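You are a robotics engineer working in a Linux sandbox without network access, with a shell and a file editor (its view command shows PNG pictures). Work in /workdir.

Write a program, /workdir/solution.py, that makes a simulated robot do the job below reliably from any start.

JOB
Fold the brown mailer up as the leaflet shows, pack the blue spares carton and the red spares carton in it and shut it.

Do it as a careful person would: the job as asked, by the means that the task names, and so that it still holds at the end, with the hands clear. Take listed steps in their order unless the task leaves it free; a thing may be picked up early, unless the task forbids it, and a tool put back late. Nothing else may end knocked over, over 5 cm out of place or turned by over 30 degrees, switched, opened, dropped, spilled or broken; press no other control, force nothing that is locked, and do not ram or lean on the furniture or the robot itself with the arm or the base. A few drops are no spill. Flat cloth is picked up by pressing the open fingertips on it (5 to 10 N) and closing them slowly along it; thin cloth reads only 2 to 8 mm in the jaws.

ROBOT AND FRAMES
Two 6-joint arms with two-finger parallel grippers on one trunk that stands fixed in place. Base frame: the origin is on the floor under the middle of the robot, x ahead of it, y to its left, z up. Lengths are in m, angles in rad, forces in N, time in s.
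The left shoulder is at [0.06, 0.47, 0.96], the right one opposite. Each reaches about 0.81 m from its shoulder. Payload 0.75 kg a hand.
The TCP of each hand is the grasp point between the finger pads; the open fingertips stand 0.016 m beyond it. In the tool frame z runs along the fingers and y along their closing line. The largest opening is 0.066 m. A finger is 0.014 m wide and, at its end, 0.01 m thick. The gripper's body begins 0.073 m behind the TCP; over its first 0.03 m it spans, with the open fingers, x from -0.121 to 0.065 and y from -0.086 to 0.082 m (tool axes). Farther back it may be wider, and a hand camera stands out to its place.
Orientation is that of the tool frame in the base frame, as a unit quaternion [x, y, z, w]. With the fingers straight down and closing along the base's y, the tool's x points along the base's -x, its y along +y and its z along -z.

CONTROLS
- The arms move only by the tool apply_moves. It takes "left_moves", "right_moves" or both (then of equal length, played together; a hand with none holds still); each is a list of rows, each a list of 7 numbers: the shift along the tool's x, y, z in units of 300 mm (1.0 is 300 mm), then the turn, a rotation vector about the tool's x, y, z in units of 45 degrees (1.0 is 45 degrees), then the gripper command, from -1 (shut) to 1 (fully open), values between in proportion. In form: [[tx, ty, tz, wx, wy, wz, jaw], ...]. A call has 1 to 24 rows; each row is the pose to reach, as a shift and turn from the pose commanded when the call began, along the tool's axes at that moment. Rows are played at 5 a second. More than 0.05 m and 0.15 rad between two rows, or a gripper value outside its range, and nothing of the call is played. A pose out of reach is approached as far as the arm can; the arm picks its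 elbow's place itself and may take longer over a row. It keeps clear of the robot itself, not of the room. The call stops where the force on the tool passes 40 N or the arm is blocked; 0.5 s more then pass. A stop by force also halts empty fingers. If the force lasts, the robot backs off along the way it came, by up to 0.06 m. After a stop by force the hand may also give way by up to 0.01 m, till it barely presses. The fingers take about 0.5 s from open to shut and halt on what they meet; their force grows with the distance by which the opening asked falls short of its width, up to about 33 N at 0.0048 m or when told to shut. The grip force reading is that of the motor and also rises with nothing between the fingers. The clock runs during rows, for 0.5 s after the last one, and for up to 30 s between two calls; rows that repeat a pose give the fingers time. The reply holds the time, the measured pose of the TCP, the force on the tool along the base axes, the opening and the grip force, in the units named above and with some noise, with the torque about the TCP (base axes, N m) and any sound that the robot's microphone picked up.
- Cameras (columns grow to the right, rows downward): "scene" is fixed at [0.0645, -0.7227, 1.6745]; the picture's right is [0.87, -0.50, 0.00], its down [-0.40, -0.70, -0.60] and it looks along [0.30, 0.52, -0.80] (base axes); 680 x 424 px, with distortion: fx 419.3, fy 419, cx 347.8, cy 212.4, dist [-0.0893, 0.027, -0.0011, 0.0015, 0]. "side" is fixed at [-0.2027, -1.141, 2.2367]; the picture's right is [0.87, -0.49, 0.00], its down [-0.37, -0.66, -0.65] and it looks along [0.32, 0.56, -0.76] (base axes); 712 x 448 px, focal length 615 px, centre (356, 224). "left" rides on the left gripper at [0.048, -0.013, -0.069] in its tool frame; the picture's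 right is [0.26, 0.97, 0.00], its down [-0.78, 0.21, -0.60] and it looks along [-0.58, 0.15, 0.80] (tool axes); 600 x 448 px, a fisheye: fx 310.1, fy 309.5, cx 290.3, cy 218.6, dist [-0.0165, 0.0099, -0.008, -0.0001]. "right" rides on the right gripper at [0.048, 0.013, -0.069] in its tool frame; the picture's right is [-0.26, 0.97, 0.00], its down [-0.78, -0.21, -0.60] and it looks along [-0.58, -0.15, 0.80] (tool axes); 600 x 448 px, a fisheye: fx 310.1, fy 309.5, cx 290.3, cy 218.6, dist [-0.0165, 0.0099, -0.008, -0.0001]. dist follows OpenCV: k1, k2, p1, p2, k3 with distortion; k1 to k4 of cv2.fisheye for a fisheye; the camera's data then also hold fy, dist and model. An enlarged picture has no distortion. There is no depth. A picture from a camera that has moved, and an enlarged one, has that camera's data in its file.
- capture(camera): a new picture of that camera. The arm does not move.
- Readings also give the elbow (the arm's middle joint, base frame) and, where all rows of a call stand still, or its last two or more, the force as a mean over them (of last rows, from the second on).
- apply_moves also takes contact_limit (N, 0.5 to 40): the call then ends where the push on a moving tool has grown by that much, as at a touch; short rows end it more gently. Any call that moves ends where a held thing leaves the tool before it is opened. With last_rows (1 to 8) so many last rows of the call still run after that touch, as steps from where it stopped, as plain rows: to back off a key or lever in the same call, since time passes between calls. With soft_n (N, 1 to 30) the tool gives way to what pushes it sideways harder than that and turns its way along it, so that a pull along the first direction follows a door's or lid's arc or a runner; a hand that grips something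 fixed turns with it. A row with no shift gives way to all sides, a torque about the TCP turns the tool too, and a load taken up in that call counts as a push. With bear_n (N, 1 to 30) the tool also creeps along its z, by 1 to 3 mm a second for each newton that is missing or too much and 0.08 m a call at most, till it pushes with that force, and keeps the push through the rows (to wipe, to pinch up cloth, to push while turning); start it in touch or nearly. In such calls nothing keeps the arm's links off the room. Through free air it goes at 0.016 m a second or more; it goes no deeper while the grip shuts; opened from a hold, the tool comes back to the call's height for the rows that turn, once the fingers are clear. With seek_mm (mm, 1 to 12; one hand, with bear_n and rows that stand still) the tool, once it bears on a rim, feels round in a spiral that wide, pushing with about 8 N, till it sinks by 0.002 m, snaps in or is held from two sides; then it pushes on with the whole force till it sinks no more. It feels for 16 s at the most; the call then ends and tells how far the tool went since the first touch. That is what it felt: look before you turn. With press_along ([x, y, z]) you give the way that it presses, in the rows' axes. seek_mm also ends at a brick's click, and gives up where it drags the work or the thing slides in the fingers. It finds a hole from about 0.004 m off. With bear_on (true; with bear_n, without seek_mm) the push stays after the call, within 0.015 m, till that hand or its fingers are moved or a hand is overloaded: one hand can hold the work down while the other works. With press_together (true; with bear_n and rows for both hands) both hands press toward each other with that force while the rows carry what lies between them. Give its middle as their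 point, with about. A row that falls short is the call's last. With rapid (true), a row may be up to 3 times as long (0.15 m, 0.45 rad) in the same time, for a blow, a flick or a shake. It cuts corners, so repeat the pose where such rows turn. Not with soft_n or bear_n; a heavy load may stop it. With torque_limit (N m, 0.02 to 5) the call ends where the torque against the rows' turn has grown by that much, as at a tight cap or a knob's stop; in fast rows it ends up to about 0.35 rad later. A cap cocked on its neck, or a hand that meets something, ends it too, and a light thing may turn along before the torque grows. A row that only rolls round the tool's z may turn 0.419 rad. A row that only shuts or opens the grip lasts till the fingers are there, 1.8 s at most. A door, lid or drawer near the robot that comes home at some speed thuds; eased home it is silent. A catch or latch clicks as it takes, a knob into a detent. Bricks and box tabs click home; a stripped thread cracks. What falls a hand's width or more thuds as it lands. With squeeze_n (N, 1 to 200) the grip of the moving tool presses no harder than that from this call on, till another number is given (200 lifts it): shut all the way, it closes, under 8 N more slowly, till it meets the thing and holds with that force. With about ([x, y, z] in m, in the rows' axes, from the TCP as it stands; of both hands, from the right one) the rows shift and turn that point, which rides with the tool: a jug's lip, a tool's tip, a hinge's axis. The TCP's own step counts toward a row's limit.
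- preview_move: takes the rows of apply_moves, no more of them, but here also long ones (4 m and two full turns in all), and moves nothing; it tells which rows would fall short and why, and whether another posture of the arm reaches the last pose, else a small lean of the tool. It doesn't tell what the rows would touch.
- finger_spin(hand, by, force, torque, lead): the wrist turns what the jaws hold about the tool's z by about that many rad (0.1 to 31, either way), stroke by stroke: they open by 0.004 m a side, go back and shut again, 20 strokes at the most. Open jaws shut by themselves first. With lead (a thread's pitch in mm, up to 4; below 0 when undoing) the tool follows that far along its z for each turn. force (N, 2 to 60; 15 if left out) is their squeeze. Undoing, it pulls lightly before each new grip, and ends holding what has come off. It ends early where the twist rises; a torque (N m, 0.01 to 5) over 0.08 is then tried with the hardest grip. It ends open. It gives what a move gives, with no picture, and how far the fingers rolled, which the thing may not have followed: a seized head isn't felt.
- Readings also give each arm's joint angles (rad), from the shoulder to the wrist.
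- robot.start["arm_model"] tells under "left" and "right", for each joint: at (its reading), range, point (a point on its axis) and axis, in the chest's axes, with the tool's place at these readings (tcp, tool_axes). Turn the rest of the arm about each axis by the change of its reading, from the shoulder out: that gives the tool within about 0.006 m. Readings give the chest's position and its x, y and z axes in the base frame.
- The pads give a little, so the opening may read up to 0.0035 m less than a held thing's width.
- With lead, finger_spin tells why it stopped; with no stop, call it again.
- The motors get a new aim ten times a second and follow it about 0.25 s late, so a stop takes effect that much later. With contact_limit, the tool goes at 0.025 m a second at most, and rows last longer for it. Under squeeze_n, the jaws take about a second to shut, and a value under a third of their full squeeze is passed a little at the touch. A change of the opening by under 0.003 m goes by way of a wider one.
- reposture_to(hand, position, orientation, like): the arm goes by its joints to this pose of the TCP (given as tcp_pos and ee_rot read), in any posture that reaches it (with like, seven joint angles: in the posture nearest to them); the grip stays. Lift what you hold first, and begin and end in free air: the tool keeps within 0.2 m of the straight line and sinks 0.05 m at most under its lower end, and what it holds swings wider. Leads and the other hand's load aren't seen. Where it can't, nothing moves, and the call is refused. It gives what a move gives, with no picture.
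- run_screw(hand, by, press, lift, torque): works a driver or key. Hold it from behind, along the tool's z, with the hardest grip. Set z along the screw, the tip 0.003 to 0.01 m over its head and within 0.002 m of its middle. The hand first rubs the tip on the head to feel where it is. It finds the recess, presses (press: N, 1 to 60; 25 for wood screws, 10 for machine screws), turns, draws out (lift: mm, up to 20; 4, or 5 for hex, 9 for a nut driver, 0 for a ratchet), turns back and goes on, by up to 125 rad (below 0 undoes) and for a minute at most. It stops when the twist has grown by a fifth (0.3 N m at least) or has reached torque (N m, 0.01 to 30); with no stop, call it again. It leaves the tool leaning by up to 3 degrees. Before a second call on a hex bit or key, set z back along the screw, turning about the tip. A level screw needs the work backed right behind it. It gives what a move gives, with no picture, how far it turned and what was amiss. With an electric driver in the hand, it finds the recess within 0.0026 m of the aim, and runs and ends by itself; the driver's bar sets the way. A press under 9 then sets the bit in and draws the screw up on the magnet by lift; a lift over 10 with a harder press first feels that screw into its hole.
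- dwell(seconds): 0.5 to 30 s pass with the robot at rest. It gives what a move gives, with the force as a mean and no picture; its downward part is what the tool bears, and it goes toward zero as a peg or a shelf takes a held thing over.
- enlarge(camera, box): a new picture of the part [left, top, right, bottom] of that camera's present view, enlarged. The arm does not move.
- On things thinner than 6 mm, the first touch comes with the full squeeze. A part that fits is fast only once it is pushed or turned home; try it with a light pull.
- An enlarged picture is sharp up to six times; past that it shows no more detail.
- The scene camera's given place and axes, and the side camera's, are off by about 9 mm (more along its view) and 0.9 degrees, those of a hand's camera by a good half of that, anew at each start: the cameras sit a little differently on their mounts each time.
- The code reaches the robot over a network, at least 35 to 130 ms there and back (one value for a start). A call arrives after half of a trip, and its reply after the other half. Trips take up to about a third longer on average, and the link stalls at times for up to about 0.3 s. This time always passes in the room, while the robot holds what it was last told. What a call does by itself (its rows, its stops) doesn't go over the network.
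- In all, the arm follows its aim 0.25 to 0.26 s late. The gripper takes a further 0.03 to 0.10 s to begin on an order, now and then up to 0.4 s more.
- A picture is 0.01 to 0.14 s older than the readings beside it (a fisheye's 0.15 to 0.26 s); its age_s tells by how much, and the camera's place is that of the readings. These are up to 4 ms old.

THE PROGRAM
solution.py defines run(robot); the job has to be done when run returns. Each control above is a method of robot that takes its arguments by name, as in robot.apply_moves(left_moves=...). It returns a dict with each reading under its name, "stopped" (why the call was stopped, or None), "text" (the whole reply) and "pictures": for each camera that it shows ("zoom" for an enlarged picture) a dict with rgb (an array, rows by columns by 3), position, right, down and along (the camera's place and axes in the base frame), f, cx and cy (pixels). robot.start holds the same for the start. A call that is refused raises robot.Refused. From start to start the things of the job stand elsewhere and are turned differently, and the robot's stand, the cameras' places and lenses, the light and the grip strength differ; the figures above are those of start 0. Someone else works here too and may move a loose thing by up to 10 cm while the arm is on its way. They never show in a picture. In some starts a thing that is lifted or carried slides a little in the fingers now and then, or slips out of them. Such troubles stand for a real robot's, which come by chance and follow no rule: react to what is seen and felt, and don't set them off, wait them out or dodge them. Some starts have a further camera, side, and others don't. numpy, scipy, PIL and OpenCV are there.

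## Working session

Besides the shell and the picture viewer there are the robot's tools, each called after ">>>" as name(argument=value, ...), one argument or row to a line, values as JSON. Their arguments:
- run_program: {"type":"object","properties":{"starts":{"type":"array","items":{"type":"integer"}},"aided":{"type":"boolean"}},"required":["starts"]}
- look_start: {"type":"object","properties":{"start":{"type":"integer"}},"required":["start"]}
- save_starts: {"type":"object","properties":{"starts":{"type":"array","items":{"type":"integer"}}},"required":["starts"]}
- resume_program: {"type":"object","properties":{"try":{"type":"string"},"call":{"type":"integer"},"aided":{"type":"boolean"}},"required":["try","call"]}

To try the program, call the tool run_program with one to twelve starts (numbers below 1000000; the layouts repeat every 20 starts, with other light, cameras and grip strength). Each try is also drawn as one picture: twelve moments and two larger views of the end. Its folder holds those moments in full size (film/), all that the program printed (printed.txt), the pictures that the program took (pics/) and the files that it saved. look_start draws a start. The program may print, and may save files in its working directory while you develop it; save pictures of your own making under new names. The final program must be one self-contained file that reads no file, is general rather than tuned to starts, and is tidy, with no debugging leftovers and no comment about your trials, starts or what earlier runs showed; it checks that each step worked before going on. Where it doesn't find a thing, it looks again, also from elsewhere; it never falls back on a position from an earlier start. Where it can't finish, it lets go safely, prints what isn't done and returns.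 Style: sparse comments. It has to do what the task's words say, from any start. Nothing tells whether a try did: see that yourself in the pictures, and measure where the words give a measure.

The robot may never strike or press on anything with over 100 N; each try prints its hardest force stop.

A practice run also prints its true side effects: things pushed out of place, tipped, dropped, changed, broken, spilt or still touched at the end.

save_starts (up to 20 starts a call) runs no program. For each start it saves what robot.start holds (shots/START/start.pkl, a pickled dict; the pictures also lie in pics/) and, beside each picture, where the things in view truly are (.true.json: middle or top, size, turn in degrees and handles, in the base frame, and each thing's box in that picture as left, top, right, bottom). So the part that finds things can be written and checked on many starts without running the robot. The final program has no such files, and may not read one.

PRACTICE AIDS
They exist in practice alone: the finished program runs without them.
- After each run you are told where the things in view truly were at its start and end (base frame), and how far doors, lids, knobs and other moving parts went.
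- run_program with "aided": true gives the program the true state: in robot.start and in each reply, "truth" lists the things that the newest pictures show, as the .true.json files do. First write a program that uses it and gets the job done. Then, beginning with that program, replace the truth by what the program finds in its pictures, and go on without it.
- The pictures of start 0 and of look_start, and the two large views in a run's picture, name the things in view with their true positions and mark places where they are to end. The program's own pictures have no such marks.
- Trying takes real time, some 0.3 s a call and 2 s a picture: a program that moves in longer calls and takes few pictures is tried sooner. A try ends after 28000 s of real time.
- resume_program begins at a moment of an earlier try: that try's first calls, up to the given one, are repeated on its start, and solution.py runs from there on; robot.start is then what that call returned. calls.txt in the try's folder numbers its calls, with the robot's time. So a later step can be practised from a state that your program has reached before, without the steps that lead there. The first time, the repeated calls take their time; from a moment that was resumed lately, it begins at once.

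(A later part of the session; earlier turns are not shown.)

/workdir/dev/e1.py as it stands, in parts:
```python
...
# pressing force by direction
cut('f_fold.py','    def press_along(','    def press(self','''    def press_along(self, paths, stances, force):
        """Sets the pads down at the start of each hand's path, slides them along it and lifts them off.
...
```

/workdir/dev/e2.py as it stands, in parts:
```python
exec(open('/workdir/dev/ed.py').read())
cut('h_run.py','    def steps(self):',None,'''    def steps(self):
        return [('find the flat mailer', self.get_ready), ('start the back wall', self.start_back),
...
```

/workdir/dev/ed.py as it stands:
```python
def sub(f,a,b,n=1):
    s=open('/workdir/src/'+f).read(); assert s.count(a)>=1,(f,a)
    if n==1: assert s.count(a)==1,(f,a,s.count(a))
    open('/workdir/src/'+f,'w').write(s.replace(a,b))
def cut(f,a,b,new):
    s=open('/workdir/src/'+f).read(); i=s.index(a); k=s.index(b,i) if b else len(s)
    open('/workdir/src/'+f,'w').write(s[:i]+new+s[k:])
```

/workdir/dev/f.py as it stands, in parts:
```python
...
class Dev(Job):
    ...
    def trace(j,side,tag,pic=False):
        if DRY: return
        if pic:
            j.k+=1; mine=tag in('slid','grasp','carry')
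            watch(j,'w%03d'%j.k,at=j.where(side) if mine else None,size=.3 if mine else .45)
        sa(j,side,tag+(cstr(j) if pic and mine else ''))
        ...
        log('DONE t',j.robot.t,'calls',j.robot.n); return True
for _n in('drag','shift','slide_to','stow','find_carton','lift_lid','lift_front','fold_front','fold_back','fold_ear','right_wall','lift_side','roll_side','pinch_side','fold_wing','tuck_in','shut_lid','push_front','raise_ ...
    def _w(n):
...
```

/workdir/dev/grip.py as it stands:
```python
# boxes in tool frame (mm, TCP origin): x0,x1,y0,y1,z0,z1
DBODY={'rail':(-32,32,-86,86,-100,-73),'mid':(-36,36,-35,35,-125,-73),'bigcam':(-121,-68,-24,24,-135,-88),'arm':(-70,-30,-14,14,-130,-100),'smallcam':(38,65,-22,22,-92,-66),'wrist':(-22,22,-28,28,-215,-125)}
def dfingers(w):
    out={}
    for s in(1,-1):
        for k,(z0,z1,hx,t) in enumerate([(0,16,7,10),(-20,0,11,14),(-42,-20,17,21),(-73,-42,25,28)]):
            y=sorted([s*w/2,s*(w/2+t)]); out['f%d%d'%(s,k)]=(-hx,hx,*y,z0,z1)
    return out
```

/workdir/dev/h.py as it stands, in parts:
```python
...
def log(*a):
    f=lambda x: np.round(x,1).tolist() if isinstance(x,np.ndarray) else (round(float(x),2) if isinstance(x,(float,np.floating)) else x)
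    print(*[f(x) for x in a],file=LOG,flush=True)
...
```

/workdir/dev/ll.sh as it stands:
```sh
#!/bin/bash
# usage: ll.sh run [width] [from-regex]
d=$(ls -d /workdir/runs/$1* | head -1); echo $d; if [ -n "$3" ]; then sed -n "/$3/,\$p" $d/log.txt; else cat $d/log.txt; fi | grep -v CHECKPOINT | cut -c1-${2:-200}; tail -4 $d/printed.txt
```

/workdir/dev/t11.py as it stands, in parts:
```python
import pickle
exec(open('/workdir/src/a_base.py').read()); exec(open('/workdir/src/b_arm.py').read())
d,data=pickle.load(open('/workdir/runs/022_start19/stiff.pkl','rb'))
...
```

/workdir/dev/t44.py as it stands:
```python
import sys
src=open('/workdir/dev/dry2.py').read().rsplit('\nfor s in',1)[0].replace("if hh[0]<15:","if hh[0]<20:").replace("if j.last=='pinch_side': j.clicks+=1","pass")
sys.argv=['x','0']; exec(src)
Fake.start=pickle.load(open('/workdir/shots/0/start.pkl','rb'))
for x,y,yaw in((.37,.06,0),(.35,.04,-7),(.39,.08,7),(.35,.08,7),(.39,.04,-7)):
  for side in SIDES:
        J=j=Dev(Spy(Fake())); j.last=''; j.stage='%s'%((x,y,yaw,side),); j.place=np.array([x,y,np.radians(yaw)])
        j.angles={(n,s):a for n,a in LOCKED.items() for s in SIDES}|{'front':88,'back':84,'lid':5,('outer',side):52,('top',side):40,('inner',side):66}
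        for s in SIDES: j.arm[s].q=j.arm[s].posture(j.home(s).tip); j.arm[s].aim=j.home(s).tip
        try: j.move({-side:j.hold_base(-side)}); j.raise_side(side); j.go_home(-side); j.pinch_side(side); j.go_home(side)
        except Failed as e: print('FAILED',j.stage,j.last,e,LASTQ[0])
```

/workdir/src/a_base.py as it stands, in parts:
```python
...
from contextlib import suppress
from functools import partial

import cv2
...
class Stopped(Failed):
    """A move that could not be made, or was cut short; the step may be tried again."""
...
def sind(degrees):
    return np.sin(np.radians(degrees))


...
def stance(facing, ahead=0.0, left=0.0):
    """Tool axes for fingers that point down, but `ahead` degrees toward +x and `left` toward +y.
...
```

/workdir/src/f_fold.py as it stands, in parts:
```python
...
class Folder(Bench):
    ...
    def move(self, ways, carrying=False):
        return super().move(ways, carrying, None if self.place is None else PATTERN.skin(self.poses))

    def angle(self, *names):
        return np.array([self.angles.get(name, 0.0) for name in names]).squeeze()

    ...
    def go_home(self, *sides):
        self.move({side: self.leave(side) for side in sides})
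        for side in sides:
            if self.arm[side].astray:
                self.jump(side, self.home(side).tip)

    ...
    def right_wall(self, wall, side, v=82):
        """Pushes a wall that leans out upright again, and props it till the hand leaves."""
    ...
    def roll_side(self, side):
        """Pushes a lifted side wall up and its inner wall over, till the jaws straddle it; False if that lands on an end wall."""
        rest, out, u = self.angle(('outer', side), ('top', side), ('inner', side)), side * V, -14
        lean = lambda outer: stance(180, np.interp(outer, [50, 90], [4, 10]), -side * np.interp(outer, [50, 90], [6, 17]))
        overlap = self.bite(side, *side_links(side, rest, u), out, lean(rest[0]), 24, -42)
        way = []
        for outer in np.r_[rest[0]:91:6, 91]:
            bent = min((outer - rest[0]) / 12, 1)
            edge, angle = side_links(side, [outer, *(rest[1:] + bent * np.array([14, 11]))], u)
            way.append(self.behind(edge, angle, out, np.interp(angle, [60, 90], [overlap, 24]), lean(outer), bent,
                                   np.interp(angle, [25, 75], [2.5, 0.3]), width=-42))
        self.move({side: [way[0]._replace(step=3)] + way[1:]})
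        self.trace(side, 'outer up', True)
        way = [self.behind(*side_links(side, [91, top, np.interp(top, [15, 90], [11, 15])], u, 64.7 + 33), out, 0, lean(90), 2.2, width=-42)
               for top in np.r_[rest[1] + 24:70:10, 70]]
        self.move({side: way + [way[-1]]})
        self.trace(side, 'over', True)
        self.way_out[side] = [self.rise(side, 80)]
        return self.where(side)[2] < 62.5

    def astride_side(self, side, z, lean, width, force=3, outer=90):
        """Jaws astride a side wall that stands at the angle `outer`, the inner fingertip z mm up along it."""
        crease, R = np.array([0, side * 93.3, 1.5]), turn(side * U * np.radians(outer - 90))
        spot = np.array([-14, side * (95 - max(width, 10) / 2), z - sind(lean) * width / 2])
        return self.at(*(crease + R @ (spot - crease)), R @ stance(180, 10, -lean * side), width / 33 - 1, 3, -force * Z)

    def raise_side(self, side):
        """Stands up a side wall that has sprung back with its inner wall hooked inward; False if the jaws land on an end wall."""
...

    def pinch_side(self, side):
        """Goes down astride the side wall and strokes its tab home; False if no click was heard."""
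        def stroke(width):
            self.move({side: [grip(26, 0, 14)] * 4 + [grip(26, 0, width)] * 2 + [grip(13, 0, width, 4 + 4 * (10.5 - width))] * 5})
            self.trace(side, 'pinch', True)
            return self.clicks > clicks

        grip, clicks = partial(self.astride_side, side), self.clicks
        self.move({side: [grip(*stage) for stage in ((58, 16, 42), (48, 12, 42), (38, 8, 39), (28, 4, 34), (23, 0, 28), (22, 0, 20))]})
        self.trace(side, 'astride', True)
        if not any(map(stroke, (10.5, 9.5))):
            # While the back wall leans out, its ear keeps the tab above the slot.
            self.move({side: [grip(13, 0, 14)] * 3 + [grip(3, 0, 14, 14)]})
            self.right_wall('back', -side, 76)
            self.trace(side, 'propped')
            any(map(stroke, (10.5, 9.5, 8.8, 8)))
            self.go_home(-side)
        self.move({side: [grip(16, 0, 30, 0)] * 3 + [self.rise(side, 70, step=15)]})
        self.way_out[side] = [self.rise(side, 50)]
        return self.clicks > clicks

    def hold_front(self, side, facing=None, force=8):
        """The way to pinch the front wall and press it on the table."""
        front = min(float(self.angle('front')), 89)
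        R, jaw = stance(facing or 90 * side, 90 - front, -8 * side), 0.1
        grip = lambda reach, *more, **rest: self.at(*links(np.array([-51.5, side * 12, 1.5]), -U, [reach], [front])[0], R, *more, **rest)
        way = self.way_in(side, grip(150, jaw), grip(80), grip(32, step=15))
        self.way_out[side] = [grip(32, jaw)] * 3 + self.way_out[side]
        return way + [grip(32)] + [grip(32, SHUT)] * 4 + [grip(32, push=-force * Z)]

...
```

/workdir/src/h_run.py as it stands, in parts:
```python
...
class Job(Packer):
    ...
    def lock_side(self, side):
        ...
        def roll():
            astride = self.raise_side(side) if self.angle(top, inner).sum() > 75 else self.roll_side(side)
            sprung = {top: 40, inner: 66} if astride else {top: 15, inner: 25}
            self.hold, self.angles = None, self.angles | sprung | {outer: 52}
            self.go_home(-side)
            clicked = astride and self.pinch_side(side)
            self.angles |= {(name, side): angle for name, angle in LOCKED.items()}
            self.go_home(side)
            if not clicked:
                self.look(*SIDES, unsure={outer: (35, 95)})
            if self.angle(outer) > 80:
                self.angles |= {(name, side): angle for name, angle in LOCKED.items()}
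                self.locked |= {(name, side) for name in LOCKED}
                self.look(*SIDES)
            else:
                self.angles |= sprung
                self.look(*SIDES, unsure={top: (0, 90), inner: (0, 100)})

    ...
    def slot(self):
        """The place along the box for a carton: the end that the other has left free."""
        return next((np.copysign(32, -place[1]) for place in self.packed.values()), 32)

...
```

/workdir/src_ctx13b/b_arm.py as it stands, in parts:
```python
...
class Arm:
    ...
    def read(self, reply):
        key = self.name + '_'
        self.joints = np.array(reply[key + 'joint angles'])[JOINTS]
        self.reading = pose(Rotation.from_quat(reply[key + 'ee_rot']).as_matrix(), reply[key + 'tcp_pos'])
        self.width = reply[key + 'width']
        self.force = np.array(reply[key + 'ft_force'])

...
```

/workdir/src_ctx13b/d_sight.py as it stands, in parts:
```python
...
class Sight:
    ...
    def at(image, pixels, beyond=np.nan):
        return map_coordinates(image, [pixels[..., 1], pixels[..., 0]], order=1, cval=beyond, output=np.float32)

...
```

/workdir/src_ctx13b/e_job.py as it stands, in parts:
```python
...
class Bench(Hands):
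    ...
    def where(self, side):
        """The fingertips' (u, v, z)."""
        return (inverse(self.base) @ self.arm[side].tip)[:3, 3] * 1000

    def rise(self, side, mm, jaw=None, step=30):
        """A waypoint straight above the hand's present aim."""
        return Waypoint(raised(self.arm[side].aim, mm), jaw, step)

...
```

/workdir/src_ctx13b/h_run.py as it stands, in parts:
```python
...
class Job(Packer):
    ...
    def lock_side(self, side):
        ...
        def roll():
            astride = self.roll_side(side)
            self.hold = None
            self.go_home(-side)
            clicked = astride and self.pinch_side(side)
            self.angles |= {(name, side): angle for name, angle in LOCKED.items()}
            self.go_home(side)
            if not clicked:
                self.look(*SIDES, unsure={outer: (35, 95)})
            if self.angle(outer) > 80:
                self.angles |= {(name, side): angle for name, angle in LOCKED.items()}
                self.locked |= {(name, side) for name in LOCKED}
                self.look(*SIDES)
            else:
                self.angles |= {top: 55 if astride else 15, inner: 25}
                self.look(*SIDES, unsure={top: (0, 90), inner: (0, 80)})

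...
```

```bash
cd /workdir; dev/ll.sh 076_start637 60 '== lock_right' | cut -c1-260
```

```text
/workdir/runs/076_start637
== lock_right
## o072 254 OK 0.85 at [377, 57, 1] moved [0, 0, 0]  err 1 -
## o073 258 OK 0.82 at [378, 57, 1] moved [1, -1, 0]  err -0
 > lift_side -1
   w073 touch r [-21.6, -223.7, 1.8] e [0.4, -0.8, 1.3] w 0.
   w074 stroke r [-22.9, -165.5, 101.5] e [-0.9, -0.4, 0.2] 
## o075 266 OK 0.81 at [378, 57, 1] moved [0, 0, 0]  err -0 
 > roll_side -1
   w076 outer up r [-12.4, -106.2, 85.0] e [-2.9, -0.7, -1.8
   w077 over r [-9.0, -75.3, 58.5] e [-0.9, -1.4, -2.0] w 41
 > pinch_side -1
   w078 astride r [-14.3, -85.0, 21.3] e [-0.3, 0.0, -0.7] w
   w079 pinch r [-13.8, -92.8, 9.3] e [0.2, -3.1, -3.7] w 10
   TEXT 279 stopped in row 19 (right hand): the held thing l
   w080 pinch r [-15.7, -93.7, 5.5] e [-1.7, -3.7, -7.5] w 9
   TEXT 284 stopped in row 12 (right hand): the held thing l
   w081 pinch r [-15.9, -95.5, 5.5] e [-1.9, -5.5, -7.5] w 8
   w082 pinch r [-17.2, -94.5, 5.7] e [-3.2, -4.5, -7.3] w 8
   detour right [366.4, -33.7, 872.8]
   detour right [362.8, -143.8, 914.8]
## o083 297 OK 0.54 at [386, 29, 8] moved [7, -27, 6]  err 0
## o084 300 OK 0.63 at [386, 30, 8] moved [0, 0, 0]  err 0 -
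   c085 blue True  [591.0, -145.0, 333.0] true (array([ 590.
   c086 red True  [670.0, -177.0, 35.0] true (array([ 666., 
 > shift [370.0, 60.0, 0.0]
## o087 310 OK 0.66 at [369, 60, 0] moved [-1, 0, 0]  err 1 
## o088 314 OK 0.67 at [371, 61, 0] moved [2, 1, 0]  err -1 
 > roll_side -1
   w089 outer up r [-5.3, -77.9, 48.8] e [3.6, -0.4, 10.5] w
   TEXT 318 stopped in row 2 (right hand): the held thing le
   w090 over r [-7.5, -77.8, 55.8] e [0.5, -3.8, -4.8] w 41.
 > pinch_side -1
   w091 astride r [-11.1, -61.9, 54.5] e [2.9, 23.1, 32.5] w
   TEXT 328 stopped in row 15 (right hand): the force on the
   w092 STOPPED a move was cut short l [-18.0, 199.9, 177.7]
   detour left [353.5, 260.9, 917.5]
   detour right [360.6, -8.0, 793.4]
## o093 342 OK 0.73 at [367, 86, 0] moved [-4, 25, 0]  err 2
   c094 blue True  [590.0, -145.0, 334.0] true (array([ 590.
   c095 red True  [671.0, -177.0, 37.0] true (array([ 666., 
 > shift [370.0, 60.0, 0.0]
## o096 350 OK 0.74 at [367, 61, 0] moved [-3, 1, 0]  err 1 
## o097 354 OK 0.75 at [370, 61, 0] moved [2, 0, 0]  err -1 
 > roll_side -1
   w098 outer up r [-7.3, -77.6, 47.6] e [1.0, -3.3, -1.6] w
   w099 over r [-9.3, -78.8, 53.7] e [-1.2, -4.9, -6.9] w 41
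 > pinch_side -1
   w100 astride r [-10.2, -62.2, 52.1] e [3.8, 22.8, 30.1] w
   w101 pinch r [-10.6, -70.9, 52.0] e [3.4, 18.9, 39.0] w 3
   TEXT 366 stopped in row 19 (right hand): the held thing l
   w102 pinch r [-14.7, -93.4, 5.2] e [-0.7, -3.4, -7.8] w 9
   TEXT 371 stopped in row 13 (right hand): the held thing l
   TEXT 372 stopped (right hand): the held thing left the to
   TEXT 375 stopped in row 7 (right hand): the held thing le
   TEXT 376 stopped (right hand): the held thing left the to
   TEXT 377 stopped (right hand): the held thing left the to
   TEXT 378 stopped (right hand): the held thing left the to
   TEXT 379 stopped (right hand): the held thing left the to
   TEXT 381 stopped in row 1 (right hand): the held thing le
   w103 pinch r [-13.9, -94.3, 5.4] e [0.1, -4.3, -7.6] w 9.
   w104 pinch r [-17.1, -93.6, 5.3] e [-3.1, -3.6, -7.7] w 9
## o105 392 OK 0.67 at [354, 54, -5] moved [-16, -7, -5]  er
## o106 395 OK 0.74 at [354, 55, -5] moved [0, 0, 0]  err 0 
   c107 blue True  [590.0, -144.0, 333.0] true (array([ 590.
   c108 red True  [671.0, -176.0, 38.0] true (array([ 666., 
 > shift [370.0, 60.0, 0.0]
## o109 405 OK 0.72 at [369, 59, 0] moved [-1, -1, 0]  err 0
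## o110 409 OK 0.70 at [370, 60, 0] moved [2, 1, 0]  err -0 
 > roll_side -1
   w111 outer up r [-5.1, -81.3, 50.1] e [3.7, -4.4, 8.8] w 
   w112 over r [-5.7, -82.3, 51.3] e [2.4, -8.3, -9.2] w 42.
 > pinch_side -1
   w113 astride r [-11.7, -63.6, 53.4] e [2.3, 21.4, 31.4] w
   w114 pinch r [-11.4, -67.6, 52.6] e [2.6, 22.1, 39.6] w 3
   TEXT 421 stopped in row 16 (right hand): the force on the
   w115 STOPPED a move was cut short l [-18.1, 200.3, 178.4]
   detour left [353.2, 260.7, 918.3]
   detour right [358.2, -10.0, 789.9]
## o116 435 OK 0.73 at [365, 91, 0] moved [-5, 31, 0]  err 1
   c117 blue True  [591.0, -145.0, 333.0] true (array([ 590.
   c118 red True  [670.0, -178.0, 33.0] true (array([ 666., 
 > shift [370.0, 60.0, 0.0]
   detour left [351.3, 260.4, 914.8]
   detour left [308.8, 102.9, 891.3]
## o119 443 OK 0.74 at [368, 61, 0] moved [-2, 1, 0]  err 1 
## o120 447 OK 0.71 at [370, 61, 0] moved [2, 0, 0]  err -0 
 > roll_side -1
   w121 outer up r [-6.1, -79.8, 45.5] e [2.4, -4.1, -1.5] w
   w122 over r [-9.1, -78.8, 53.7] e [-1.0, -4.9, -6.8] w 42
 > pinch_side -1
   w123 astride r [-12.0, -63.6, 51.4] e [2.0, 21.4, 29.4] w
   w124 pinch r [-11.2, -70.2, 51.7] e [2.8, 19.6, 38.7] w 3
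   w125 pinch r [-10.7, -72.4, 48.2] e [3.3, 17.6, 35.2] w 2
   TEXT 461 stopped in row 16 (right hand): the force on the
   w126 STOPPED a move was cut short l [-17.7, 199.7, 178.7]
   detour left [352.4, 260.3, 918.5]
   detour right [359.8, -13.2, 787.0]
## o127 475 OK 0.72 at [368, 99, 2] moved [-3, 38, 2]  err 1
   c128 blue True  [593.0, -140.0, 334.0] true (array([ 590.
   c129 red True  [670.0, -173.0, 34.0] true (array([ 666., 
 > shift [370.0, 60.0, 0.0]
## o130 483 OK 0.70 at [368, 60, 0] moved [-2, 0, 0]  err 1 
## o131 487 OK 0.65 at [371, 62, 0] moved [3, 2, 0]  err -1 
 > roll_side -1
   w132 outer up r [-4.3, -80.9, 49.0] e [4.5, -3.5, 8.5] w 
   w133 over r [-6.8, -81.9, 52.4] e [1.3, -8.0, -8.1] w 41.
 > pinch_side -1
   w134 astride r [-11.2, -63.6, 52.0] e [2.8, 21.4, 30.0] w
   w135 pinch r [-11.1, -69.4, 51.6] e [2.9, 20.4, 38.6] w 3
   TEXT 499 stopped in row 17 (right hand): the force on the
   w136 STOPPED a move was cut short l [-18.4, 199.9, 178.2]
   detour left [351.9, 261.5, 918.0]
   detour right [360.3, -10.3, 789.4]
## o137 513 OK 0.69 at [367, 93, 0] moved [-4, 32, 0]  err 1
   c138 blue True  [593.0, -140.0, 333.0] true (array([ 590.
   c139 red True  [670.0, -173.0, 34.0] true (array([ 666., 
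 > shift [370.0, 60.0, 0.0]
## o140 521 OK 0.72 at [368, 60, 0] moved [-2, 0, 0]  err 1 
## o141 525 OK 0.68 at [370, 62, 0] moved [1, 2, 0]  err -1 
 > roll_side -1
   w142 outer up r [-6.3, -79.4, 43.9] e [2.3, -3.9, -1.0] w
   w143 over r [-8.7, -79.1, 53.0] e [-0.6, -5.1, -7.5] w 41
 > pinch_side -1
   w144 astride r [-10.7, -62.5, 52.4] e [3.3, 22.5, 30.4] w
   w145 pinch r [-10.6, -69.5, 52.6] e [3.4, 20.2, 39.6] w 3
   TEXT 537 stopped in row 17 (right hand): the force on the
   w146 STOPPED a move was cut short l [-18.9, 200.2, 177.6]
   detour left [350.8, 262.1, 917.4]
   detour right [359.2, -9.5, 791.1]
## o147 551 OK 0.73 at [367, 91, 0] moved [-3, 29, 0]  err 1
FAILED the right wall would not lock t 1174.7
   detour right [351.3, -138.2, 925.6]
   detour left [348.9, 263.0, 912.3]
FAILED lock_right the right wall would not lock
```

```bash
cd /workdir; dev/ll.sh 076_start637 260 '== lock_right' | grep -v TEXT | sed -n 2,36p; ls runs/076_start637 | head -20
```

```text
== lock_right
## o072 254 OK 0.85 at [377, 57, 1] moved [0, 0, 0]  err 1 -4 -0 B=88 F=88 Lid=9 lBE=97 lFE=98 rBE=94 rFE=101
## o073 258 OK 0.82 at [378, 57, 1] moved [1, -1, 0]  err -0 -5 -0 B=88 F=88 Lid=9 lBE=96 lFE=98 rBE=94 rFE=100
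 > lift_side -1
   w073 touch r [-21.6, -223.7, 1.8] e [0.4, -0.8, 1.3] w 0.2 g 25.9 B=88 F=88 Lid=9 lBE=94 lFE=98 rFE=100  | box err -0 -5 -0.2 tilt 0
   w074 stroke r [-22.9, -165.5, 101.5] e [-0.9, -0.4, 0.2] w 0.2 g 25.8 B=88 F=88 Lid=9 lBE=94 lFE=98 rFE=100 rI=13 rO=44 rTp=14  | box err -0 -5 -0.2 tilt 0
## o075 266 OK 0.81 at [378, 57, 1] moved [0, 0, 0]  err -0 -5 -0 B=88 F=88 Lid=10 lBE=95 lFE=98 rBE=94 rFE=101 rO=19 rTp=3
 > roll_side -1
   w076 outer up r [-12.4, -106.2, 85.0] e [-2.9, -0.7, -1.8] w 41.4 g 0.1 B=78 F=88 lBE=94 lFE=98 rBE=94 rFE=100 rI=10 rO=91 rTp=15 rW=3  | box err 5 -2 2.8 tilt 0
   w077 over r [-9.0, -75.3, 58.5] e [-0.9, -1.4, -2.0] w 41.8 g 0.0 B=79 F=88 lBE=94 lFE=98 rBE=97 rFE=102 rI=17 rO=91 rTp=74 rW=3  | box err 5 -2 2.8 tilt 0
 > pinch_side -1
   w078 astride r [-14.3, -85.0, 21.3] e [-0.3, 0.0, -0.7] w 23.3 g 0.9 B=80 F=88 Lid=8 lBE=94 lFE=97 rBE=91 rFE=92 rI=93 rO=89 rTp=69 rW=3  | box err 5 -6 1.8 tilt 0
   w079 pinch r [-13.8, -92.8, 9.3] e [0.2, -3.1, -3.7] w 10.5 g 1.2 B=81 F=88 Lid=8 lBE=94 lFE=97 rBE=90 rFE=90 rI=112 rO=90 rTp=67 rW=3  | box err 8 -8 -0.2 tilt 0
   w080 pinch r [-15.7, -93.7, 5.5] e [-1.7, -3.7, -7.5] w 9.6 g 2.3 B=81 F=86 Lid=8 lBE=94 lFE=97 rBE=90 rFE=90 rI=111 rO=90 rTp=68 rW=3  | box err 9 -10 -0.2 tilt 0
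   w081 pinch r [-15.9, -95.5, 5.5] e [-1.9, -5.5, -7.5] w 8.7 g 33.2 B=81 F=84 Lid=8 lBE=94 lFE=97 rBE=90 rFE=90 rI=112 rO=90 rTp=68 rW=3  | box err 11 -11 -0.2 tilt 0
   w082 pinch r [-17.2, -94.5, 5.7] e [-3.2, -4.5, -7.3] w 8.8 g 18.1 B=81 F=84 Lid=8 lBE=94 lFE=97 rBE=90 rFE=90 rI=111 rO=90 rTp=69 rW=3  | box err 10 -10 -0.2 tilt 0
   detour right [366.4, -33.7, 872.8]
   detour right [362.8, -143.8, 914.8]
## o083 297 OK 0.54 at [386, 29, 8] moved [7, -27, 6]  err 0 -4 -1 B=80 F=82 Lid=16(9) T=10(0) lBE=94 lFE=95 rBE=88 rFE=86 rI=96(66) rO=53 rTp=72(42)
## o084 300 OK 0.63 at [386, 30, 8] moved [0, 0, 0]  err 0 -5 -1 B=80 F=82 Lid=10 T=26(0) lBE=94 lFE=96 rBE=85 rFE=83(87) rI=20(66) rO=52 rTp=79(42)
   c085 blue True  [591.0, -145.0, 333.0] true (array([ 590., -146.,  748.]), -28.0, 0)
   c086 red True  [670.0, -177.0, 35.0] true (array([ 666., -180.,  748.]), 34.0, 0)
 > shift [370.0, 60.0, 0.0]
## o087 310 OK 0.66 at [369, 60, 0] moved [-1, 0, 0]  err 1 -4 -0 B=81 F=82 Lid=9 T=24 lBE=94 lFE=97 rBE=82(87) rFE=79(87) rI=18(66) rO=52 rTp=76(42)
## o088 314 OK 0.67 at [371, 61, 0] moved [2, 1, 0]  err -1 -6 0 B=82 F=82 Lid=7 lBE=95 lFE=97 rBE=82(87) rFE=78(87) rI=19(66) rO=50 rTp=77
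 > roll_side -1
   w089 outer up r [-5.3, -77.9, 48.8] e [3.6, -0.4, 10.5] w 42.4 g 3.8 B=88 F=92 Lid=9 lBE=94 lFE=97 rBE=94 rFE=143 rI=83 rO=86 rTp=31 rW=3  | box err -1 -6 0.0 tilt 0
   w090 over r [-7.5, -77.8, 55.8] e [0.5, -3.8, -4.8] w 41.8 g 0.9 B=88 F=88 Lid=9 lBE=94 lFE=97 rBE=94 rFE=100 rI=66 rO=87 rTp=39 rW=3  | box err -0 -6 0.0 tilt 0
 > pinch_side -1
   w091 astride r [-11.1, -61.9, 54.5] e [2.9, 23.1, 32.5] w 34.8 g 33.3 B=92 F=88 Lid=9 lFE=97 rBE=123 rFE=100 rI=117 rO=83 rW=3  | box err -2 17 -1.0 tilt 0
   w092 STOPPED a move was cut short l [-18.0, 199.9, 177.7] e [2.0, -0.1, 2.7] w 65.5 g 0.0 B=92 F=88 Lid=8 lFE=96 rBE=118 rFE=100 rI=108 rO=83 rTp=11 rW=3  | box err -3 9 0.0 tilt 0
   detour left [353.5, 260.9, 917.5]
   detour right [360.6, -8.0, 793.4]
## o093 342 OK 0.73 at [367, 86, 0] moved [-4, 25, 0]  err 2 -5 0 B=87 F=88 Lid=9 lBE=94 lFE=97 rBE=70 rFE=70 rI=17(69) rO=52 rTp=72(23)
   c094 blue True  [590.0, -145.0, 334.0] true (array([ 590., -146.,  748.]), -28.0, 0)
c002.pkl
c003.pkl
c004.pkl
c005.pkl
c008.pkl
c009.pkl
c012.pkl
c013.pkl
c016.pkl
c017.pkl
c020.pkl
c021.pkl
c022.pkl
c022.png
c024.pkl
c024.png
c028.pkl
c029.pkl
c032.pkl
c033.pkl
```

```bash
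cd /workdir; cat > dev/t45.py <<'E'
import glob,re
rows=[]
for f in sorted(glob.glob('/workdir/runs/0[67]*/log.txt')):
    t=open(f).read()
    for side in('right','left'):
        m=re.search(r'== lock_%s\n(.*?)(\n== |\Z)'%side,t,re.S)
        if not m: continue
        s=m.group(1); i=s.find('> roll_side')
        if i<0: continue
        g=lambda l,k:(lambda m:int(m.group(1)) if m else 0)(re.search(r' %s=(?:-?\d+\()?(-?\d+)'%k,l))
        o=[l for l in s[:i].split('\n') if l.startswith('## o')][-1]; up=[l for l in s[i:].split('\n') if 'outer up' in l]
        if not up: continue
        rows.append((side,g(o,'B')+g(o,'Lid'),g(o,'B'),g(up[0],'B'),g(up[0],'F'),len(re.findall(r' pinch [lr] ',s)),s.count('> roll_side'),f.split('/')[3]))
for side in('right','left'):
    print(side)
    for r in sorted(r for r in rows if r[0]==side): print(' ',*r[1:],end=' |')
    print()
E
python3 dev/t45.py
```

```text
right
  81 81 0 0 4 1 070_start418 |  81 81 82 87 2 1 074_start518 |  82 82 0 0 1 1 069_start303 |  82 82 0 0 1 1 069_start309 |  82 82 0 0 3 1 069_start311 |  82 82 82 87 3 1 064_start111 |  82 82 82 87 3 1 076_start638 |  82 82 82 88 3 1 074_start507 |  82 82 82 88 4 1 076_start627 |  82 82 83 87 1 1 064_start106 |  82 82 83 88 1 1 074_start506 |  83 83 0 0 1 1 069_start313 |  83 83 0 0 1 1 070_start414 |  83 83 0 0 3 1 070_start408 |  83 83 83 87 1 1 064_start114 |  83 83 83 88 1 1 064_start103 |  83 83 83 88 1 1 074_start505 |  83 83 83 88 1 1 074_start514 |  83 83 84 87 2 1 064_start112 |  84 84 0 0 1 1 069_start300 |  84 84 0 0 1 1 069_start306 |  84 84 0 0 1 1 070_start412 |  84 84 0 0 1 1 070_start417 |  84 84 0 0 2 1 066_start205 |  84 84 0 0 2 1 066_start207 |  84 84 0 0 2 1 070_start407 |  84 84 0 0 2 1 070_start415 |  84 84 84 87 1 1 064_start101 |  84 84 85 89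 2 1 074_start512 |  85 85 0 0 1 1 069_start301 |  85 85 0 0 2 1 069_start310 |  85 85 85 88 1 1 076_start634 |  86 83 0 0 2 1 070_start416 |  86 83 0 0 2 1 070_start419 |  87 84 0 0 1 1 069_start302 |  87 84 84 87 1 2 074_start508 |  87 84 84 88 1 1 063_start0 |  87 84 84 88 1 1 064_start108 |  88 85 0 0 2 1 066_start212 |  89 84 0 0 1 1 070_start406 |  89 84 84 88 2 1 064_start117 |  89 84 85 88 1 1 064_start104 |  89 85 84 88 1 1 064_start102 |  89 86 86 88 1 1 076_start632 |  91 84 0 0 2 1 066_start208 |  91 86 86 88 2 1 074_start516 |  93 85 85 88 1 1 074_start515 |  94 83 0 0 1 1 070_start405 |  94 85 86 88 2 1 074_start517 |  95 85 85 88 2 1 074_start519 |  95 86 0 0 1 1 066_start217 |  95 86 87 88 1 1 076_start639 |  98 88 78 88 13 7 076_start637 |  99 87 0 0 4 1 066_start216 |  101 85 0 0 1 1 069_start304 |
left
  81 81 0 0 2 1 069_start311 |  81 81 82 86 2 1 074_start518 |  81 81 82 87 1 1 064_start111 |  81 81 82 87 2 1 064_start106 |  81 81 82 87 2 1 076_start627 |  81 81 83 88 2 1 074_start506 |  82 82 0 0 1 1 066_start205 |  82 82 0 0 1 1 070_start414 |  82 82 0 0 1 1 070_start418 |  82 82 0 0 2 1 069_start309 |  82 82 0 0 2 1 070_start408 |  82 82 0 0 2 1 070_start417 |  82 82 82 86 2 1 076_start638 |  82 82 82 87 1 1 064_start103 |  82 82 82 88 2 1 074_start507 |  82 82 83 87 1 1 064_start114 |  82 82 83 87 2 1 074_start514 |  82 82 83 87 4 1 074_start505 |  82 82 84 87 4 1 064_start112 |  83 83 0 0 1 1 069_start300 |  83 83 0 0 1 2 069_start313 |  83 83 0 0 2 1 066_start207 |  83 83 0 0 2 1 069_start301 |  83 83 0 0 2 1 069_start303 |  83 83 0 0 2 1 069_start306 |  83 83 0 0 2 1 070_start412 |  83 83 0 0 2 1 070_start415 |  83 83 84 88 1 1 064_start108 |  83 83 84 89 1 1 074_start512 |  84 84 0 0 2 1 069_start310 |  84 84 84 88 2 1 064_start101 |  85 82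 0 0 1 1 070_start407 |  85 82 0 0 1 1 070_start416 |  85 82 0 0 2 1 070_start419 |  86 83 0 0 1 1 066_start212 |  86 83 84 88 1 1 074_start508 |  87 82 0 0 2 1 069_start302 |  87 83 85 88 2 1 076_start634 |  88 83 84 88 1 1 063_start0 |  88 83 84 88 2 1 064_start117 |  88 85 86 87 1 1 076_start632 |  89 82 0 0 2 1 066_start208 |  89 83 0 0 1 1 070_start406 |  89 83 84 88 2 1 064_start102 |  89 84 85 88 2 1 074_start516 |  90 84 85 87 1 1 064_start104 |  93 81 0 0 2 1 066_start216 |  93 84 84 88 1 1 074_start515 |  94 84 85 87 2 1 074_start517 |  95 83 0 0 1 1 070_start405 |  95 84 0 0 1 1 066_start217 |  96 83 85 87 1 1 074_start519 |  97 85 86 88 1 1 076_start639 |  100 83 0 0 1 1 069_start304 |
```

```bash
cd /workdir; cp -r src src_ctx14a; python3 - <<'E'
exec(open('/workdir/dev/ed.py').read())
cut('f_fold.py','    def astride_side(','    def hold_front(','''    def pinch_side(self, side):
        """Goes down astride the side wall and strokes its tab home; False if no click was heard."""
        def grip(z, lean, width, force=3):
            return self.at(-14, side * (95 - max(width, 10) / 2), z - sind(lean) * width / 2, stance(180, 10, -lean * side),
                           width / 33 - 1, 3, -force * Z)

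        def stroke(width):
            self.move({side: [grip(26, 0, 14)] * 4 + [grip(26, 0, width)] * 2 + [grip(13, 0, width, 4 + 4 * (10.5 - width))] * 5})
            self.trace(side, 'pinch', True)
            return self.clicks > clicks

        clicks = self.clicks
        self.move({side: [grip(*stage) for stage in ((58, 16, 42), (48, 12, 42), (38, 8, 39), (28, 4, 34), (23, 0, 28), (22, 0, 20))]})
        self.trace(side, 'astride', True)
        if self.where(side)[2] > 40:
            raise Stopped('the jaws did not get down astride the wall')
        if not any(map(stroke, (10.5, 9.5))):
            # While the back wall leans out, its ear keeps the tab above the slot.
            self.move({side: [grip(13, 0, 14)] * 3 + [grip(3, 0, 14, 14)]})
            self.right_wall('back', -side, 76)
            self.trace(side, 'propped', True)
            any(map(stroke, (10.5, 9.5, 8.8, 8)))
            self.go_home(-side)
        self.move({side: [grip(16, 0, 30, 0)] * 3 + [self.rise(side, 70, step=15)]})
        self.way_out[side] = [self.rise(side, 50)]
        return self.clicks > clicks

''')
sub('a_base.py','from functools import partial\n','')
sub('h_run.py',"astride = self.raise_side(side) if self.angle(top, inner).sum() > 75 else self.roll_side(side)","astride = self.roll_side(side)")
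sub('f_fold.py','return self.where(side)[2]\n\n\n','return self.where(side)[2]\n\n')
E
sed -i "s/,'raise_side'//" dev/f.py; sed -i "s/j.raise_side(side); //" dev/t44.py; sed -i "s/j.move({-side:j.hold_base(-side)}); j.go_home/j.angles|={('outer',side):18,('top',side):3,('inner',side):1}; j.move({-side:j.hold_base(-side)}); j.roll_side(side); j.go_home/" dev/t44.py; dev/mk.sh all; python3 dev/t44.py
```

```text
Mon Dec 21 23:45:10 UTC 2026
```

```bash
cd /workdir; sed -i 's/if hh\[0\]<20/if hh[0]<45/' dev/t44.py; python3 dev/t44.py | head -30; cat dev/dry.py | head -60
```

```text
  HH (24, 'rail') (0.37, 0.06, 0, 1) roll_side [1]
  HH (20, 'rail') (0.37, 0.06, 0, 1) roll_side [-1]
  HH (24, 'rail') (0.37, 0.06, 0, -1) roll_side [-1]
  HH (20, 'rail') (0.37, 0.06, 0, -1) roll_side [1]
  HH (24, 'rail') (0.35, 0.04, -7, 1) roll_side [1]
  HH (21, 'rail') (0.35, 0.04, -7, 1) roll_side [-1]
  HH (24, 'rail') (0.35, 0.04, -7, -1) roll_side [-1]
  HH (20, 'rail') (0.35, 0.04, -7, -1) roll_side [1]
  HH (25, 'rail') (0.39, 0.08, 7, 1) roll_side [1]
  HH (21, 'rail') (0.39, 0.08, 7, 1) roll_side [-1]
  HH (24, 'rail') (0.39, 0.08, 7, -1) roll_side [-1]
  HH (20, 'rail') (0.39, 0.08, 7, -1) roll_side [1]
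  HH (25, 'rail') (0.35, 0.08, 7, 1) roll_side [1]
  HH (21, 'rail') (0.35, 0.08, 7, 1) roll_side [-1]
  HH (24, 'rail') (0.35, 0.08, 7, -1) roll_side [-1]
  HH (20, 'rail') (0.35, 0.08, 7, -1) roll_side [1]
  HH (24, 'rail') (0.39, 0.04, -7, 1) roll_side [1]
  HH (20, 'rail') (0.39, 0.04, -7, 1) roll_side [-1]
  HH (25, 'rail') (0.39, 0.04, -7, -1) roll_side [-1]
  HH (20, 'rail') (0.39, 0.04, -7, -1) roll_side [1]
"""dry run of solution.py: reach, wrist posture, clearances. usage: dry.py [x y yaw]"""
import os,sys,pickle; os.chdir('/workdir/v')
exec(open('/workdir/solution.py').read()); exec(open('/workdir/dev/grip.py').read())
DRY=True
_g=np.mgrid[-110:262:4,-218:219:4].reshape(2,-1).T/1000; _g=np.column_stack([_g,np.zeros(len(_g))]); _o=PATTERN.panel_at(_g)
CP=np.vstack([_g[_o>=0],PATTERN.points]); CO=np.r_[_o[_o>=0],PATTERN.owners]
def boxdist(P,b):
    lo=np.array(b[0::2]); hi=np.array(b[1::2]); d=np.maximum(lo-P,P-hi)
    return np.where((d<0).all(1),d.max(1),np.linalg.norm(np.maximum(d,0),axis=1))
def boxpts(b,n=5): return np.stack(np.meshgrid(*[np.linspace(b[2*k],b[2*k+1],max(2,int((b[2*k+1]-b[2*k])/12)+2)) for k in range(3)]),-1).reshape(-1,3)
def parts(jaw): return {**DBODY,**dfingers((jaw+1)*33)}
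def nm(n): return n if isinstance(n,str) else NAME[n[1]][0]+'.'+n[0]
def card_gap(j,T,jaw,angles=None,which=None):
    poses=PATTERN.fold(j.base,j.angles if angles is None else angles); M=poses[CO]; P=np.einsum('nij,nj->ni',M[:,:3,:3],CP)+M[:,:3,3]
    Q=carry(inverse(T),P)*1000; out=[]
    for n,b in parts(jaw).items():
        if which and not which(n): continue
        d=boxdist(Q,b); k=d.argmin(); out.append((round(d[k]-1.5),n,nm(PATTERN.names[CO[k]])))
    return min(out)
def hh_gap(Ta,ja,Tb,jb):
    P=np.vstack([boxpts(b) for b in parts(ja).values()]); Q=carry(inverse(Tb)@Ta,P/1000)*1000
    return min((round(boxdist(Q,b).min()),n) for n,b in parts(jb).items())
def play(j,rows,*aa,**o):
    n=max(len(r) for r in rows.values()); hh=(999,); rep={}
    for k in range(n):
        cur={s:(j.arm[s].trace[min(k,len(j.arm[s].trace)-1)] if s in rows and j.arm[s].trace else (j.arm[s].q,j.arm[s].jaw)) for s in SIDES}
        T={s:j.arm[s].forward(cur[s][0]+j.arm[s].offsets) for s in SIDES}
        hh=min(hh,hh_gap(T[LEFT],cur[LEFT][1],T[RIGHT],cur[RIGHT][1]))
        for s in rows:
            P=carry(T[s],np.vstack([boxpts(b) for b in DBODY.values()])/1000)
            rep.setdefault(s,[]).append((cur[s][0],card_gap(j,T[s],cur[s][1],which=lambda n:n in DBODY),card_gap(j,T[s],cur[s][1],which=lambda n:n not in DBODY),P[:,2].min()-j.table,np.min(P[P[:,2]<.85,0],initial=.99)))
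    txt=''
    for s,r in rep.items():
        Q=np.degrees([x[0] for x in r]); a=j.arm[s]
        txt+=' | %s ->%s q3>%d q4 %d..%d q5>%d q6 %d..%d body%s fing%s z%d x%.2f'%(NAME[s][0],((inverse(j.base)@a.aim)[:3,3]*1000).round().astype(int).tolist(),Q[:,2].min(),Q[:,3].min(),Q[:,3].max(),np.abs(Q[:,4]).min(),Q[:,5].min(),Q[:,5].max(),min(x[1] for x in r),min(x[2] for x in r),min(x[3] for x in r)*1000,min(x[4] for x in r))
        a.sent=rows[s][-1][0] if rows[s][-1] else a.sent; a.joints=a.q.copy(); a.reading=a.forward(a.q); a.width=(a.jaw+1)*.033; a.trace=[]
    print('%2d hh%d'%(n,hh[0])+txt.replace("'",'').replace(', ',',')); j.reply={'stopped':None,'text':''}; return True
_rows=Arm.rows; _cmd=Arm.command
def command(a,q):
    a.trace=getattr(a,'trace',[])+[(q,a.jaw)]; return _cmd(a,q)
Arm.command=command; Arm.trace=[]; Hands.play=play; Hands.settle=lambda *a,**k:None
def jump(j,side,tip,like=None):
    a=j.arm[side]; q0=a.q; q,m=a.solve(tip,a.q if like is None else like); assert m<.002,'jump out of reach'
    for k in range(1,11): a.command(q0+(q-q0)*k/10)
    a.aim=tip; a.astray=False; play(j,{side:[0]*10})
Hands.jump=jump
def sweep(j,side,key,lo,hi):
    a=j.arm[side]; T=a.forward(a.q+a.offsets)
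    print('   sweep',NAME[side],key,min((card_gap(j,T,a.jaw,{**j.angles,KEYS[key]:x},lambda n:n in DBODY),x) for x in range(lo,hi+1,4)),min((card_gap(j,T,a.jaw,{**j.angles,KEYS[key]:x},lambda n:n not in DBODY and not n.endswith('0')),x) for x in range(lo,hi+1,4)))
def _no(*a,**k): pass
watch=hand=st=sa=save=loc=snap=_no
log=lambda *a:print('   #',*a)
_load=load
def load(robot,cls,run,name):
    j=_load(robot,cls,run,name)
    if len(sys.argv)>3: j.place=np.array([float(sys.argv[1]),float(sys.argv[2]),np.radians(float(sys.argv[3]))])
    return j
class Fake:
    start=pickle.load(open('/workdir/shots/19/start.pkl','rb')); Refused=Exception
if __name__=='__main__': run(Fake())
```

```bash
cd /workdir; sed -e "s/^sys.argv=\['x','0'\]/sys.argv=['x','0','v']/" -e "s/for x,y,yaw in(.*/for x,y,yaw in((.37,.06,0),):/" dev/t44.py > dev/t46.py; python3 dev/t46.py | cut -c1-210
```

```text
38 hh130 | r ->[-8,-31,9] q3>81 q4 0..13 q5>28 q6 -136..-47 body(10,mid,r.outer) fing(0,f13,r.inner) z50 x0.22
  #  > roll_side 1
36 hh143 | l ->[-13,248,15] q3>110 q4 0..7 q5>25 q6 -160..-61 body(60,rail,l.wing) fing(3,f11,l.inner) z91 x0.23
16 hh62 | l ->[-9,104,86] q3>117 q4 3..11 q5>25 q6 -160..-145 body(35,smallcam,tuck) fing(-3,f10,l.inner) z91 x0.23
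 7 hh24 | l ->[-8,74,61] q3>112 q4 9..10 q5>26 q6 -145..-142 body(15,smallcam,l.wing) fing(5,f-10,l.front ear) z114 x0.99
27 hh17 | r ->[-20,-200,175] q3>81 q4 0..13 q5>28 q6 -136..-41 body(10,mid,r.outer) fing(0,f13,r.inner) z50 x0.22
10 hh131 | r ->[-20,-200,175] q3>89 q4 0..0 q5>71 q6 -41..-41 body(89,bigcam,tuck) fing(81,f-10,r.wing) z256 x0.99
  #  > pinch_side 1
17 hh132 | l ->[-14,85,22] q3>103 q4 -12..9 q5>25 q6 -141..-119 body(17,smallcam,l.wing) fing(1,f-10,l.front ear) z102 x0.22
16 hh140 | l ->[-14,90,13] q3>104 q4 -12..-12 q5>37 q6 -119..-119 body(21,smallcam,l.wing) fing(2,f-10,l.front ear) z94 x0.22
19 hh141 | l ->[-14,90,13] q3>105 q4 -12..-12 q5>37 q6 -119..-119 body(21,smallcam,l.wing) fing(3,f-10,l.front ear) z94 x0.22
 7 hh143 | l ->[-14,88,3] q3>105 q4 -13..-12 q5>36 q6 -119..-118 body(21,smallcam,l.wing) fing(-3,f-10,l.outer) z84 x0.21
  #  > right_wall back -1 76
20 hh123 | r ->[84,-79,26] q3>84 q4 6..86 q5>44 q6 -123..-47 body(0,mid,r.wing) fing(-6,f10,r.wing) z14 x0.37
 9 hh100 | r ->[61,-74,40] q3>85 q4 87..89 q5>43 q6 -121..-119 body(-3,mid,r.wing) fing(-9,f13,r.wing) z15 x0.34
22 hh102 | l ->[-14,90,13] q3>105 q4 -12..-12 q5>36 q6 -119..-118 body(21,smallcam,l.wing) fing(-1,f-10,l.outer) z87 x0.22
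19 hh107 | l ->[-14,90,13] q3>105 q4 -12..-12 q5>37 q6 -119..-119 body(21,smallcam,l.wing) fing(3,f-10,l.front ear) z94 x0.22
19 hh107 | l ->[-14,90,13] q3>105 q4 -12..-12 q5>37 q6 -119..-119 body(21,smallcam,l.wing) fing(3,f-10,l.front ear) z94 x0.22
19 hh107 | l ->[-14,90,13] q3>105 q4 -12..-12 q5>37 q6 -119..-119 body(21,smallcam,l.wing) fing(2,f-10,l.front ear) z94 x0.22
27 hh107 | r ->[-20,-200,175] q3>85 q4 0..89 q5>43 q6 -123..-41 body(-3,mid,r.wing) fing(-9,f13,r.wing) z14 x0.34
11 hh113 | l ->[-14,90,83] q3>103 q4 -12..-10 q5>37 q6 -122..-118 body(21,smallcam,l.wing) fing(3,f-10,l.front ear) z95 x0.22
19 hh87 | l ->[-20,200,175] q3>100 q4 -10..0 q5>47 q6 -124..-54 body(22,smallcam,tuck) fing(29,f13,tuck) z164 x0.99
10 hh158 | l ->[-20,200,175] q3>109 q4 0..0 q5>65 q6 -54..-54 body(89,bigcam,tuck) fing(81,f10,l.wing) z256 x0.99
38 hh129 | l ->[-8,31,9] q3>108 q4 1..31 q5>18 q6 -161..-60 body(11,mid,l.outer) fing(1,f-10,base) z51 x0.22
  #  > roll_side -1
36 hh142 | r ->[-13,-248,15] q3>90 q4 0..3 q5>32 q6 -139..-48 body(60,rail,r.wing) fing(3,f-11,r.inner) z91 x0.23
16 hh61 | r ->[-9,-104,86] q3>94 q4 1..3 q5>33 q6 -139..-128 body(35,smallcam,tuck) fing(-3,f-10,r.inner) z91 x0.23
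 7 hh24 | r ->[-8,-74,61] q3>87 q4 1..2 q5>36 q6 -127..-125 body(15,smallcam,r.wing) fing(5,f10,r.front ear) z113 x0.99
27 hh16 | l ->[-20,200,175] q3>108 q4 0..31 q5>18 q6 -161..-54 body(11,mid,l.outer) fing(1,f-10,base) z51 x0.22
10 hh131 | l ->[-20,200,175] q3>109 q4 0..0 q5>65 q6 -54..-54 body(89,bigcam,tuck) fing(81,f10,l.wing) z256 x0.99
  #  > pinch_side -1
17 hh132 | r ->[-14,-85,22] q3>73 q4 -10..1 q5>36 q6 -124..-114 body(17,smallcam,r.wing) fing(1,f10,r.front ear) z102 x0.22
16 hh140 | r ->[-14,-90,13] q3>75 q4 -10..-10 q5>53 q6 -114..-114 body(21,smallcam,lid) fing(2,f10,r.front ear) z94 x0.22
19 hh141 | r ->[-14,-90,13] q3>75 q4 -10..-10 q5>53 q6 -114..-114 body(21,smallcam,lid) fing(3,f-11,r.front ear) z94 x0.22
 7 hh143 | r ->[-14,-88,3] q3>75 q4 -10..-10 q5>52 q6 -114..-114 body(21,smallcam,lid) fing(-3,f10,r.outer) z84 x0.21
  #  > right_wall back 1 76
19 hh123 | l ->[84,79,26] q3>100 q4 6..85 q5>52 q6 -134..-60 body(0,mid,l.wing) fing(-6,f-10,l.wing) z13 x0.37
 9 hh100 | l ->[61,74,40] q3>101 q4 85..87 q5>51 q6 -134..-133 body(-3,mid,l.wing) fing(-9,f-13,l.wing) z14 x0.34
22 hh102 | r ->[-14,-90,13] q3>75 q4 -10..-10 q5>52 q6 -114..-114 body(21,smallcam,lid) fing(-1,f10,r.outer) z87 x0.22
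19 hh107 | r ->[-14,-90,13] q3>75 q4 -10..-10 q5>53 q6 -114..-114 body(21,smallcam,lid) fing(3,f-11,r.front ear) z94 x0.22
19 hh107 | r ->[-14,-90,13] q3>75 q4 -10..-10 q5>53 q6 -114..-114 body(21,smallcam,lid) fing(3,f-10,r.front ear) z94 x0.22
19 hh107 | r ->[-14,-90,13] q3>75 q4 -10..-10 q5>53 q6 -114..-114 body(21,smallcam,lid) fing(2,f10,r.front ear) z94 x0.22
26 hh107 | l ->[-20,200,175] q3>101 q4 0..87 q5>51 q6 -134..-54 body(-3,mid,l.wing) fing(-9,f-13,l.wing) z14 x0.34
11 hh113 | r ->[-14,-90,83] q3>73 q4 -10..-9 q5>53 q6 -116..-114 body(21,smallcam,lid) fing(3,f10,r.front ear) z95 x0.22
19 hh87 | r ->[-20,-200,175] q3>70 q4 -9..0 q5>61 q6 -117..-41 body(22,smallcam,tuck) fing(30,f-10,r.front ear) z164 x0.99
10 hh158 | r ->[-20,-200,175] q3>89 q4 0..0 q5>71 q6 -41..-41 body(89,bigcam,tuck) fing(81,f-10,r.wing) z256 x0.99
```

```bash
cd /workdir; python3 dev/dry2.py 0 v square_ends | sed -n '/== square_ends/,/== lock_right/p' | cut -c1-200; cat dev/grip.py | head -30
```

```text
== square_ends
  #  > right_wall back -1
  #    detour right [350, -140, 915] square_ends right_wall
  #    detour right [454, -75, 866] square_ends right_wall
26 hh237 | r ->[84,-85,26] q3>81 q4 0..86 q5>45 q6 -124..-41 body(7,bigcam,r.wing) fing(-2,f10,r.wing) z14 x0.37
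 9 hh224 | r ->[61,-80,40] q3>86 q4 87..89 q5>43 q6 -122..-120 body(2,mid,r.wing) fing(-7,f-13,r.wing) z15 x0.34
  #    detour right [454, -75, 866] square_ends right_wall
  #    detour right [350, -140, 915] square_ends right_wall
33 hh224 | r ->[-20,-200,175] q3>81 q4 0..89 q5>43 q6 -124..-41 body(2,mid,r.wing) fing(-7,f-13,r.wing) z14 x0.34
  #  > right_wall front -1
25 hh239 | r ->[-87,-85,24] q3>91 q4 6..122 q5>40 q6 -154..-46 body(22,smallcam,r.inner) fing(6,f-11,front) z11 x0.20
10 hh228 | r ->[-61,-82,36] q3>114 q4 114..121 q5>41 q6 -150..-144 body(16,smallcam,r.inner) fing(-6,f-10,r.front ear) z12 x0.20
32 hh228 | r ->[-20,-200,175] q3>89 q4 0..120 q5>40 q6 -154..-41 body(16,smallcam,r.inner) fing(-6,f-10,r.front ear) z14 x0.20
== lock_right
# boxes in tool frame (mm, TCP origin): x0,x1,y0,y1,z0,z1
DBODY={'rail':(-32,32,-86,86,-100,-73),'mid':(-36,36,-35,35,-125,-73),'bigcam':(-121,-68,-24,24,-135,-88),'arm':(-70,-30,-14,14,-130,-100),'smallcam':(38,65,-22,22,-92,-66),'wrist':(-22,22,-28,28,-215,-125)}
def dfingers(w):
    out={}
    for s in(1,-1):
        for k,(z0,z1,hx,t) in enumerate([(0,16,7,10),(-20,0,11,14),(-42,-20,17,21),(-73,-42,25,28)]):
            y=sorted([s*w/2,s*(w/2+t)]); out['f%d%d'%(s,k)]=(-hx,hx,*y,z0,z1)
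    return out
```

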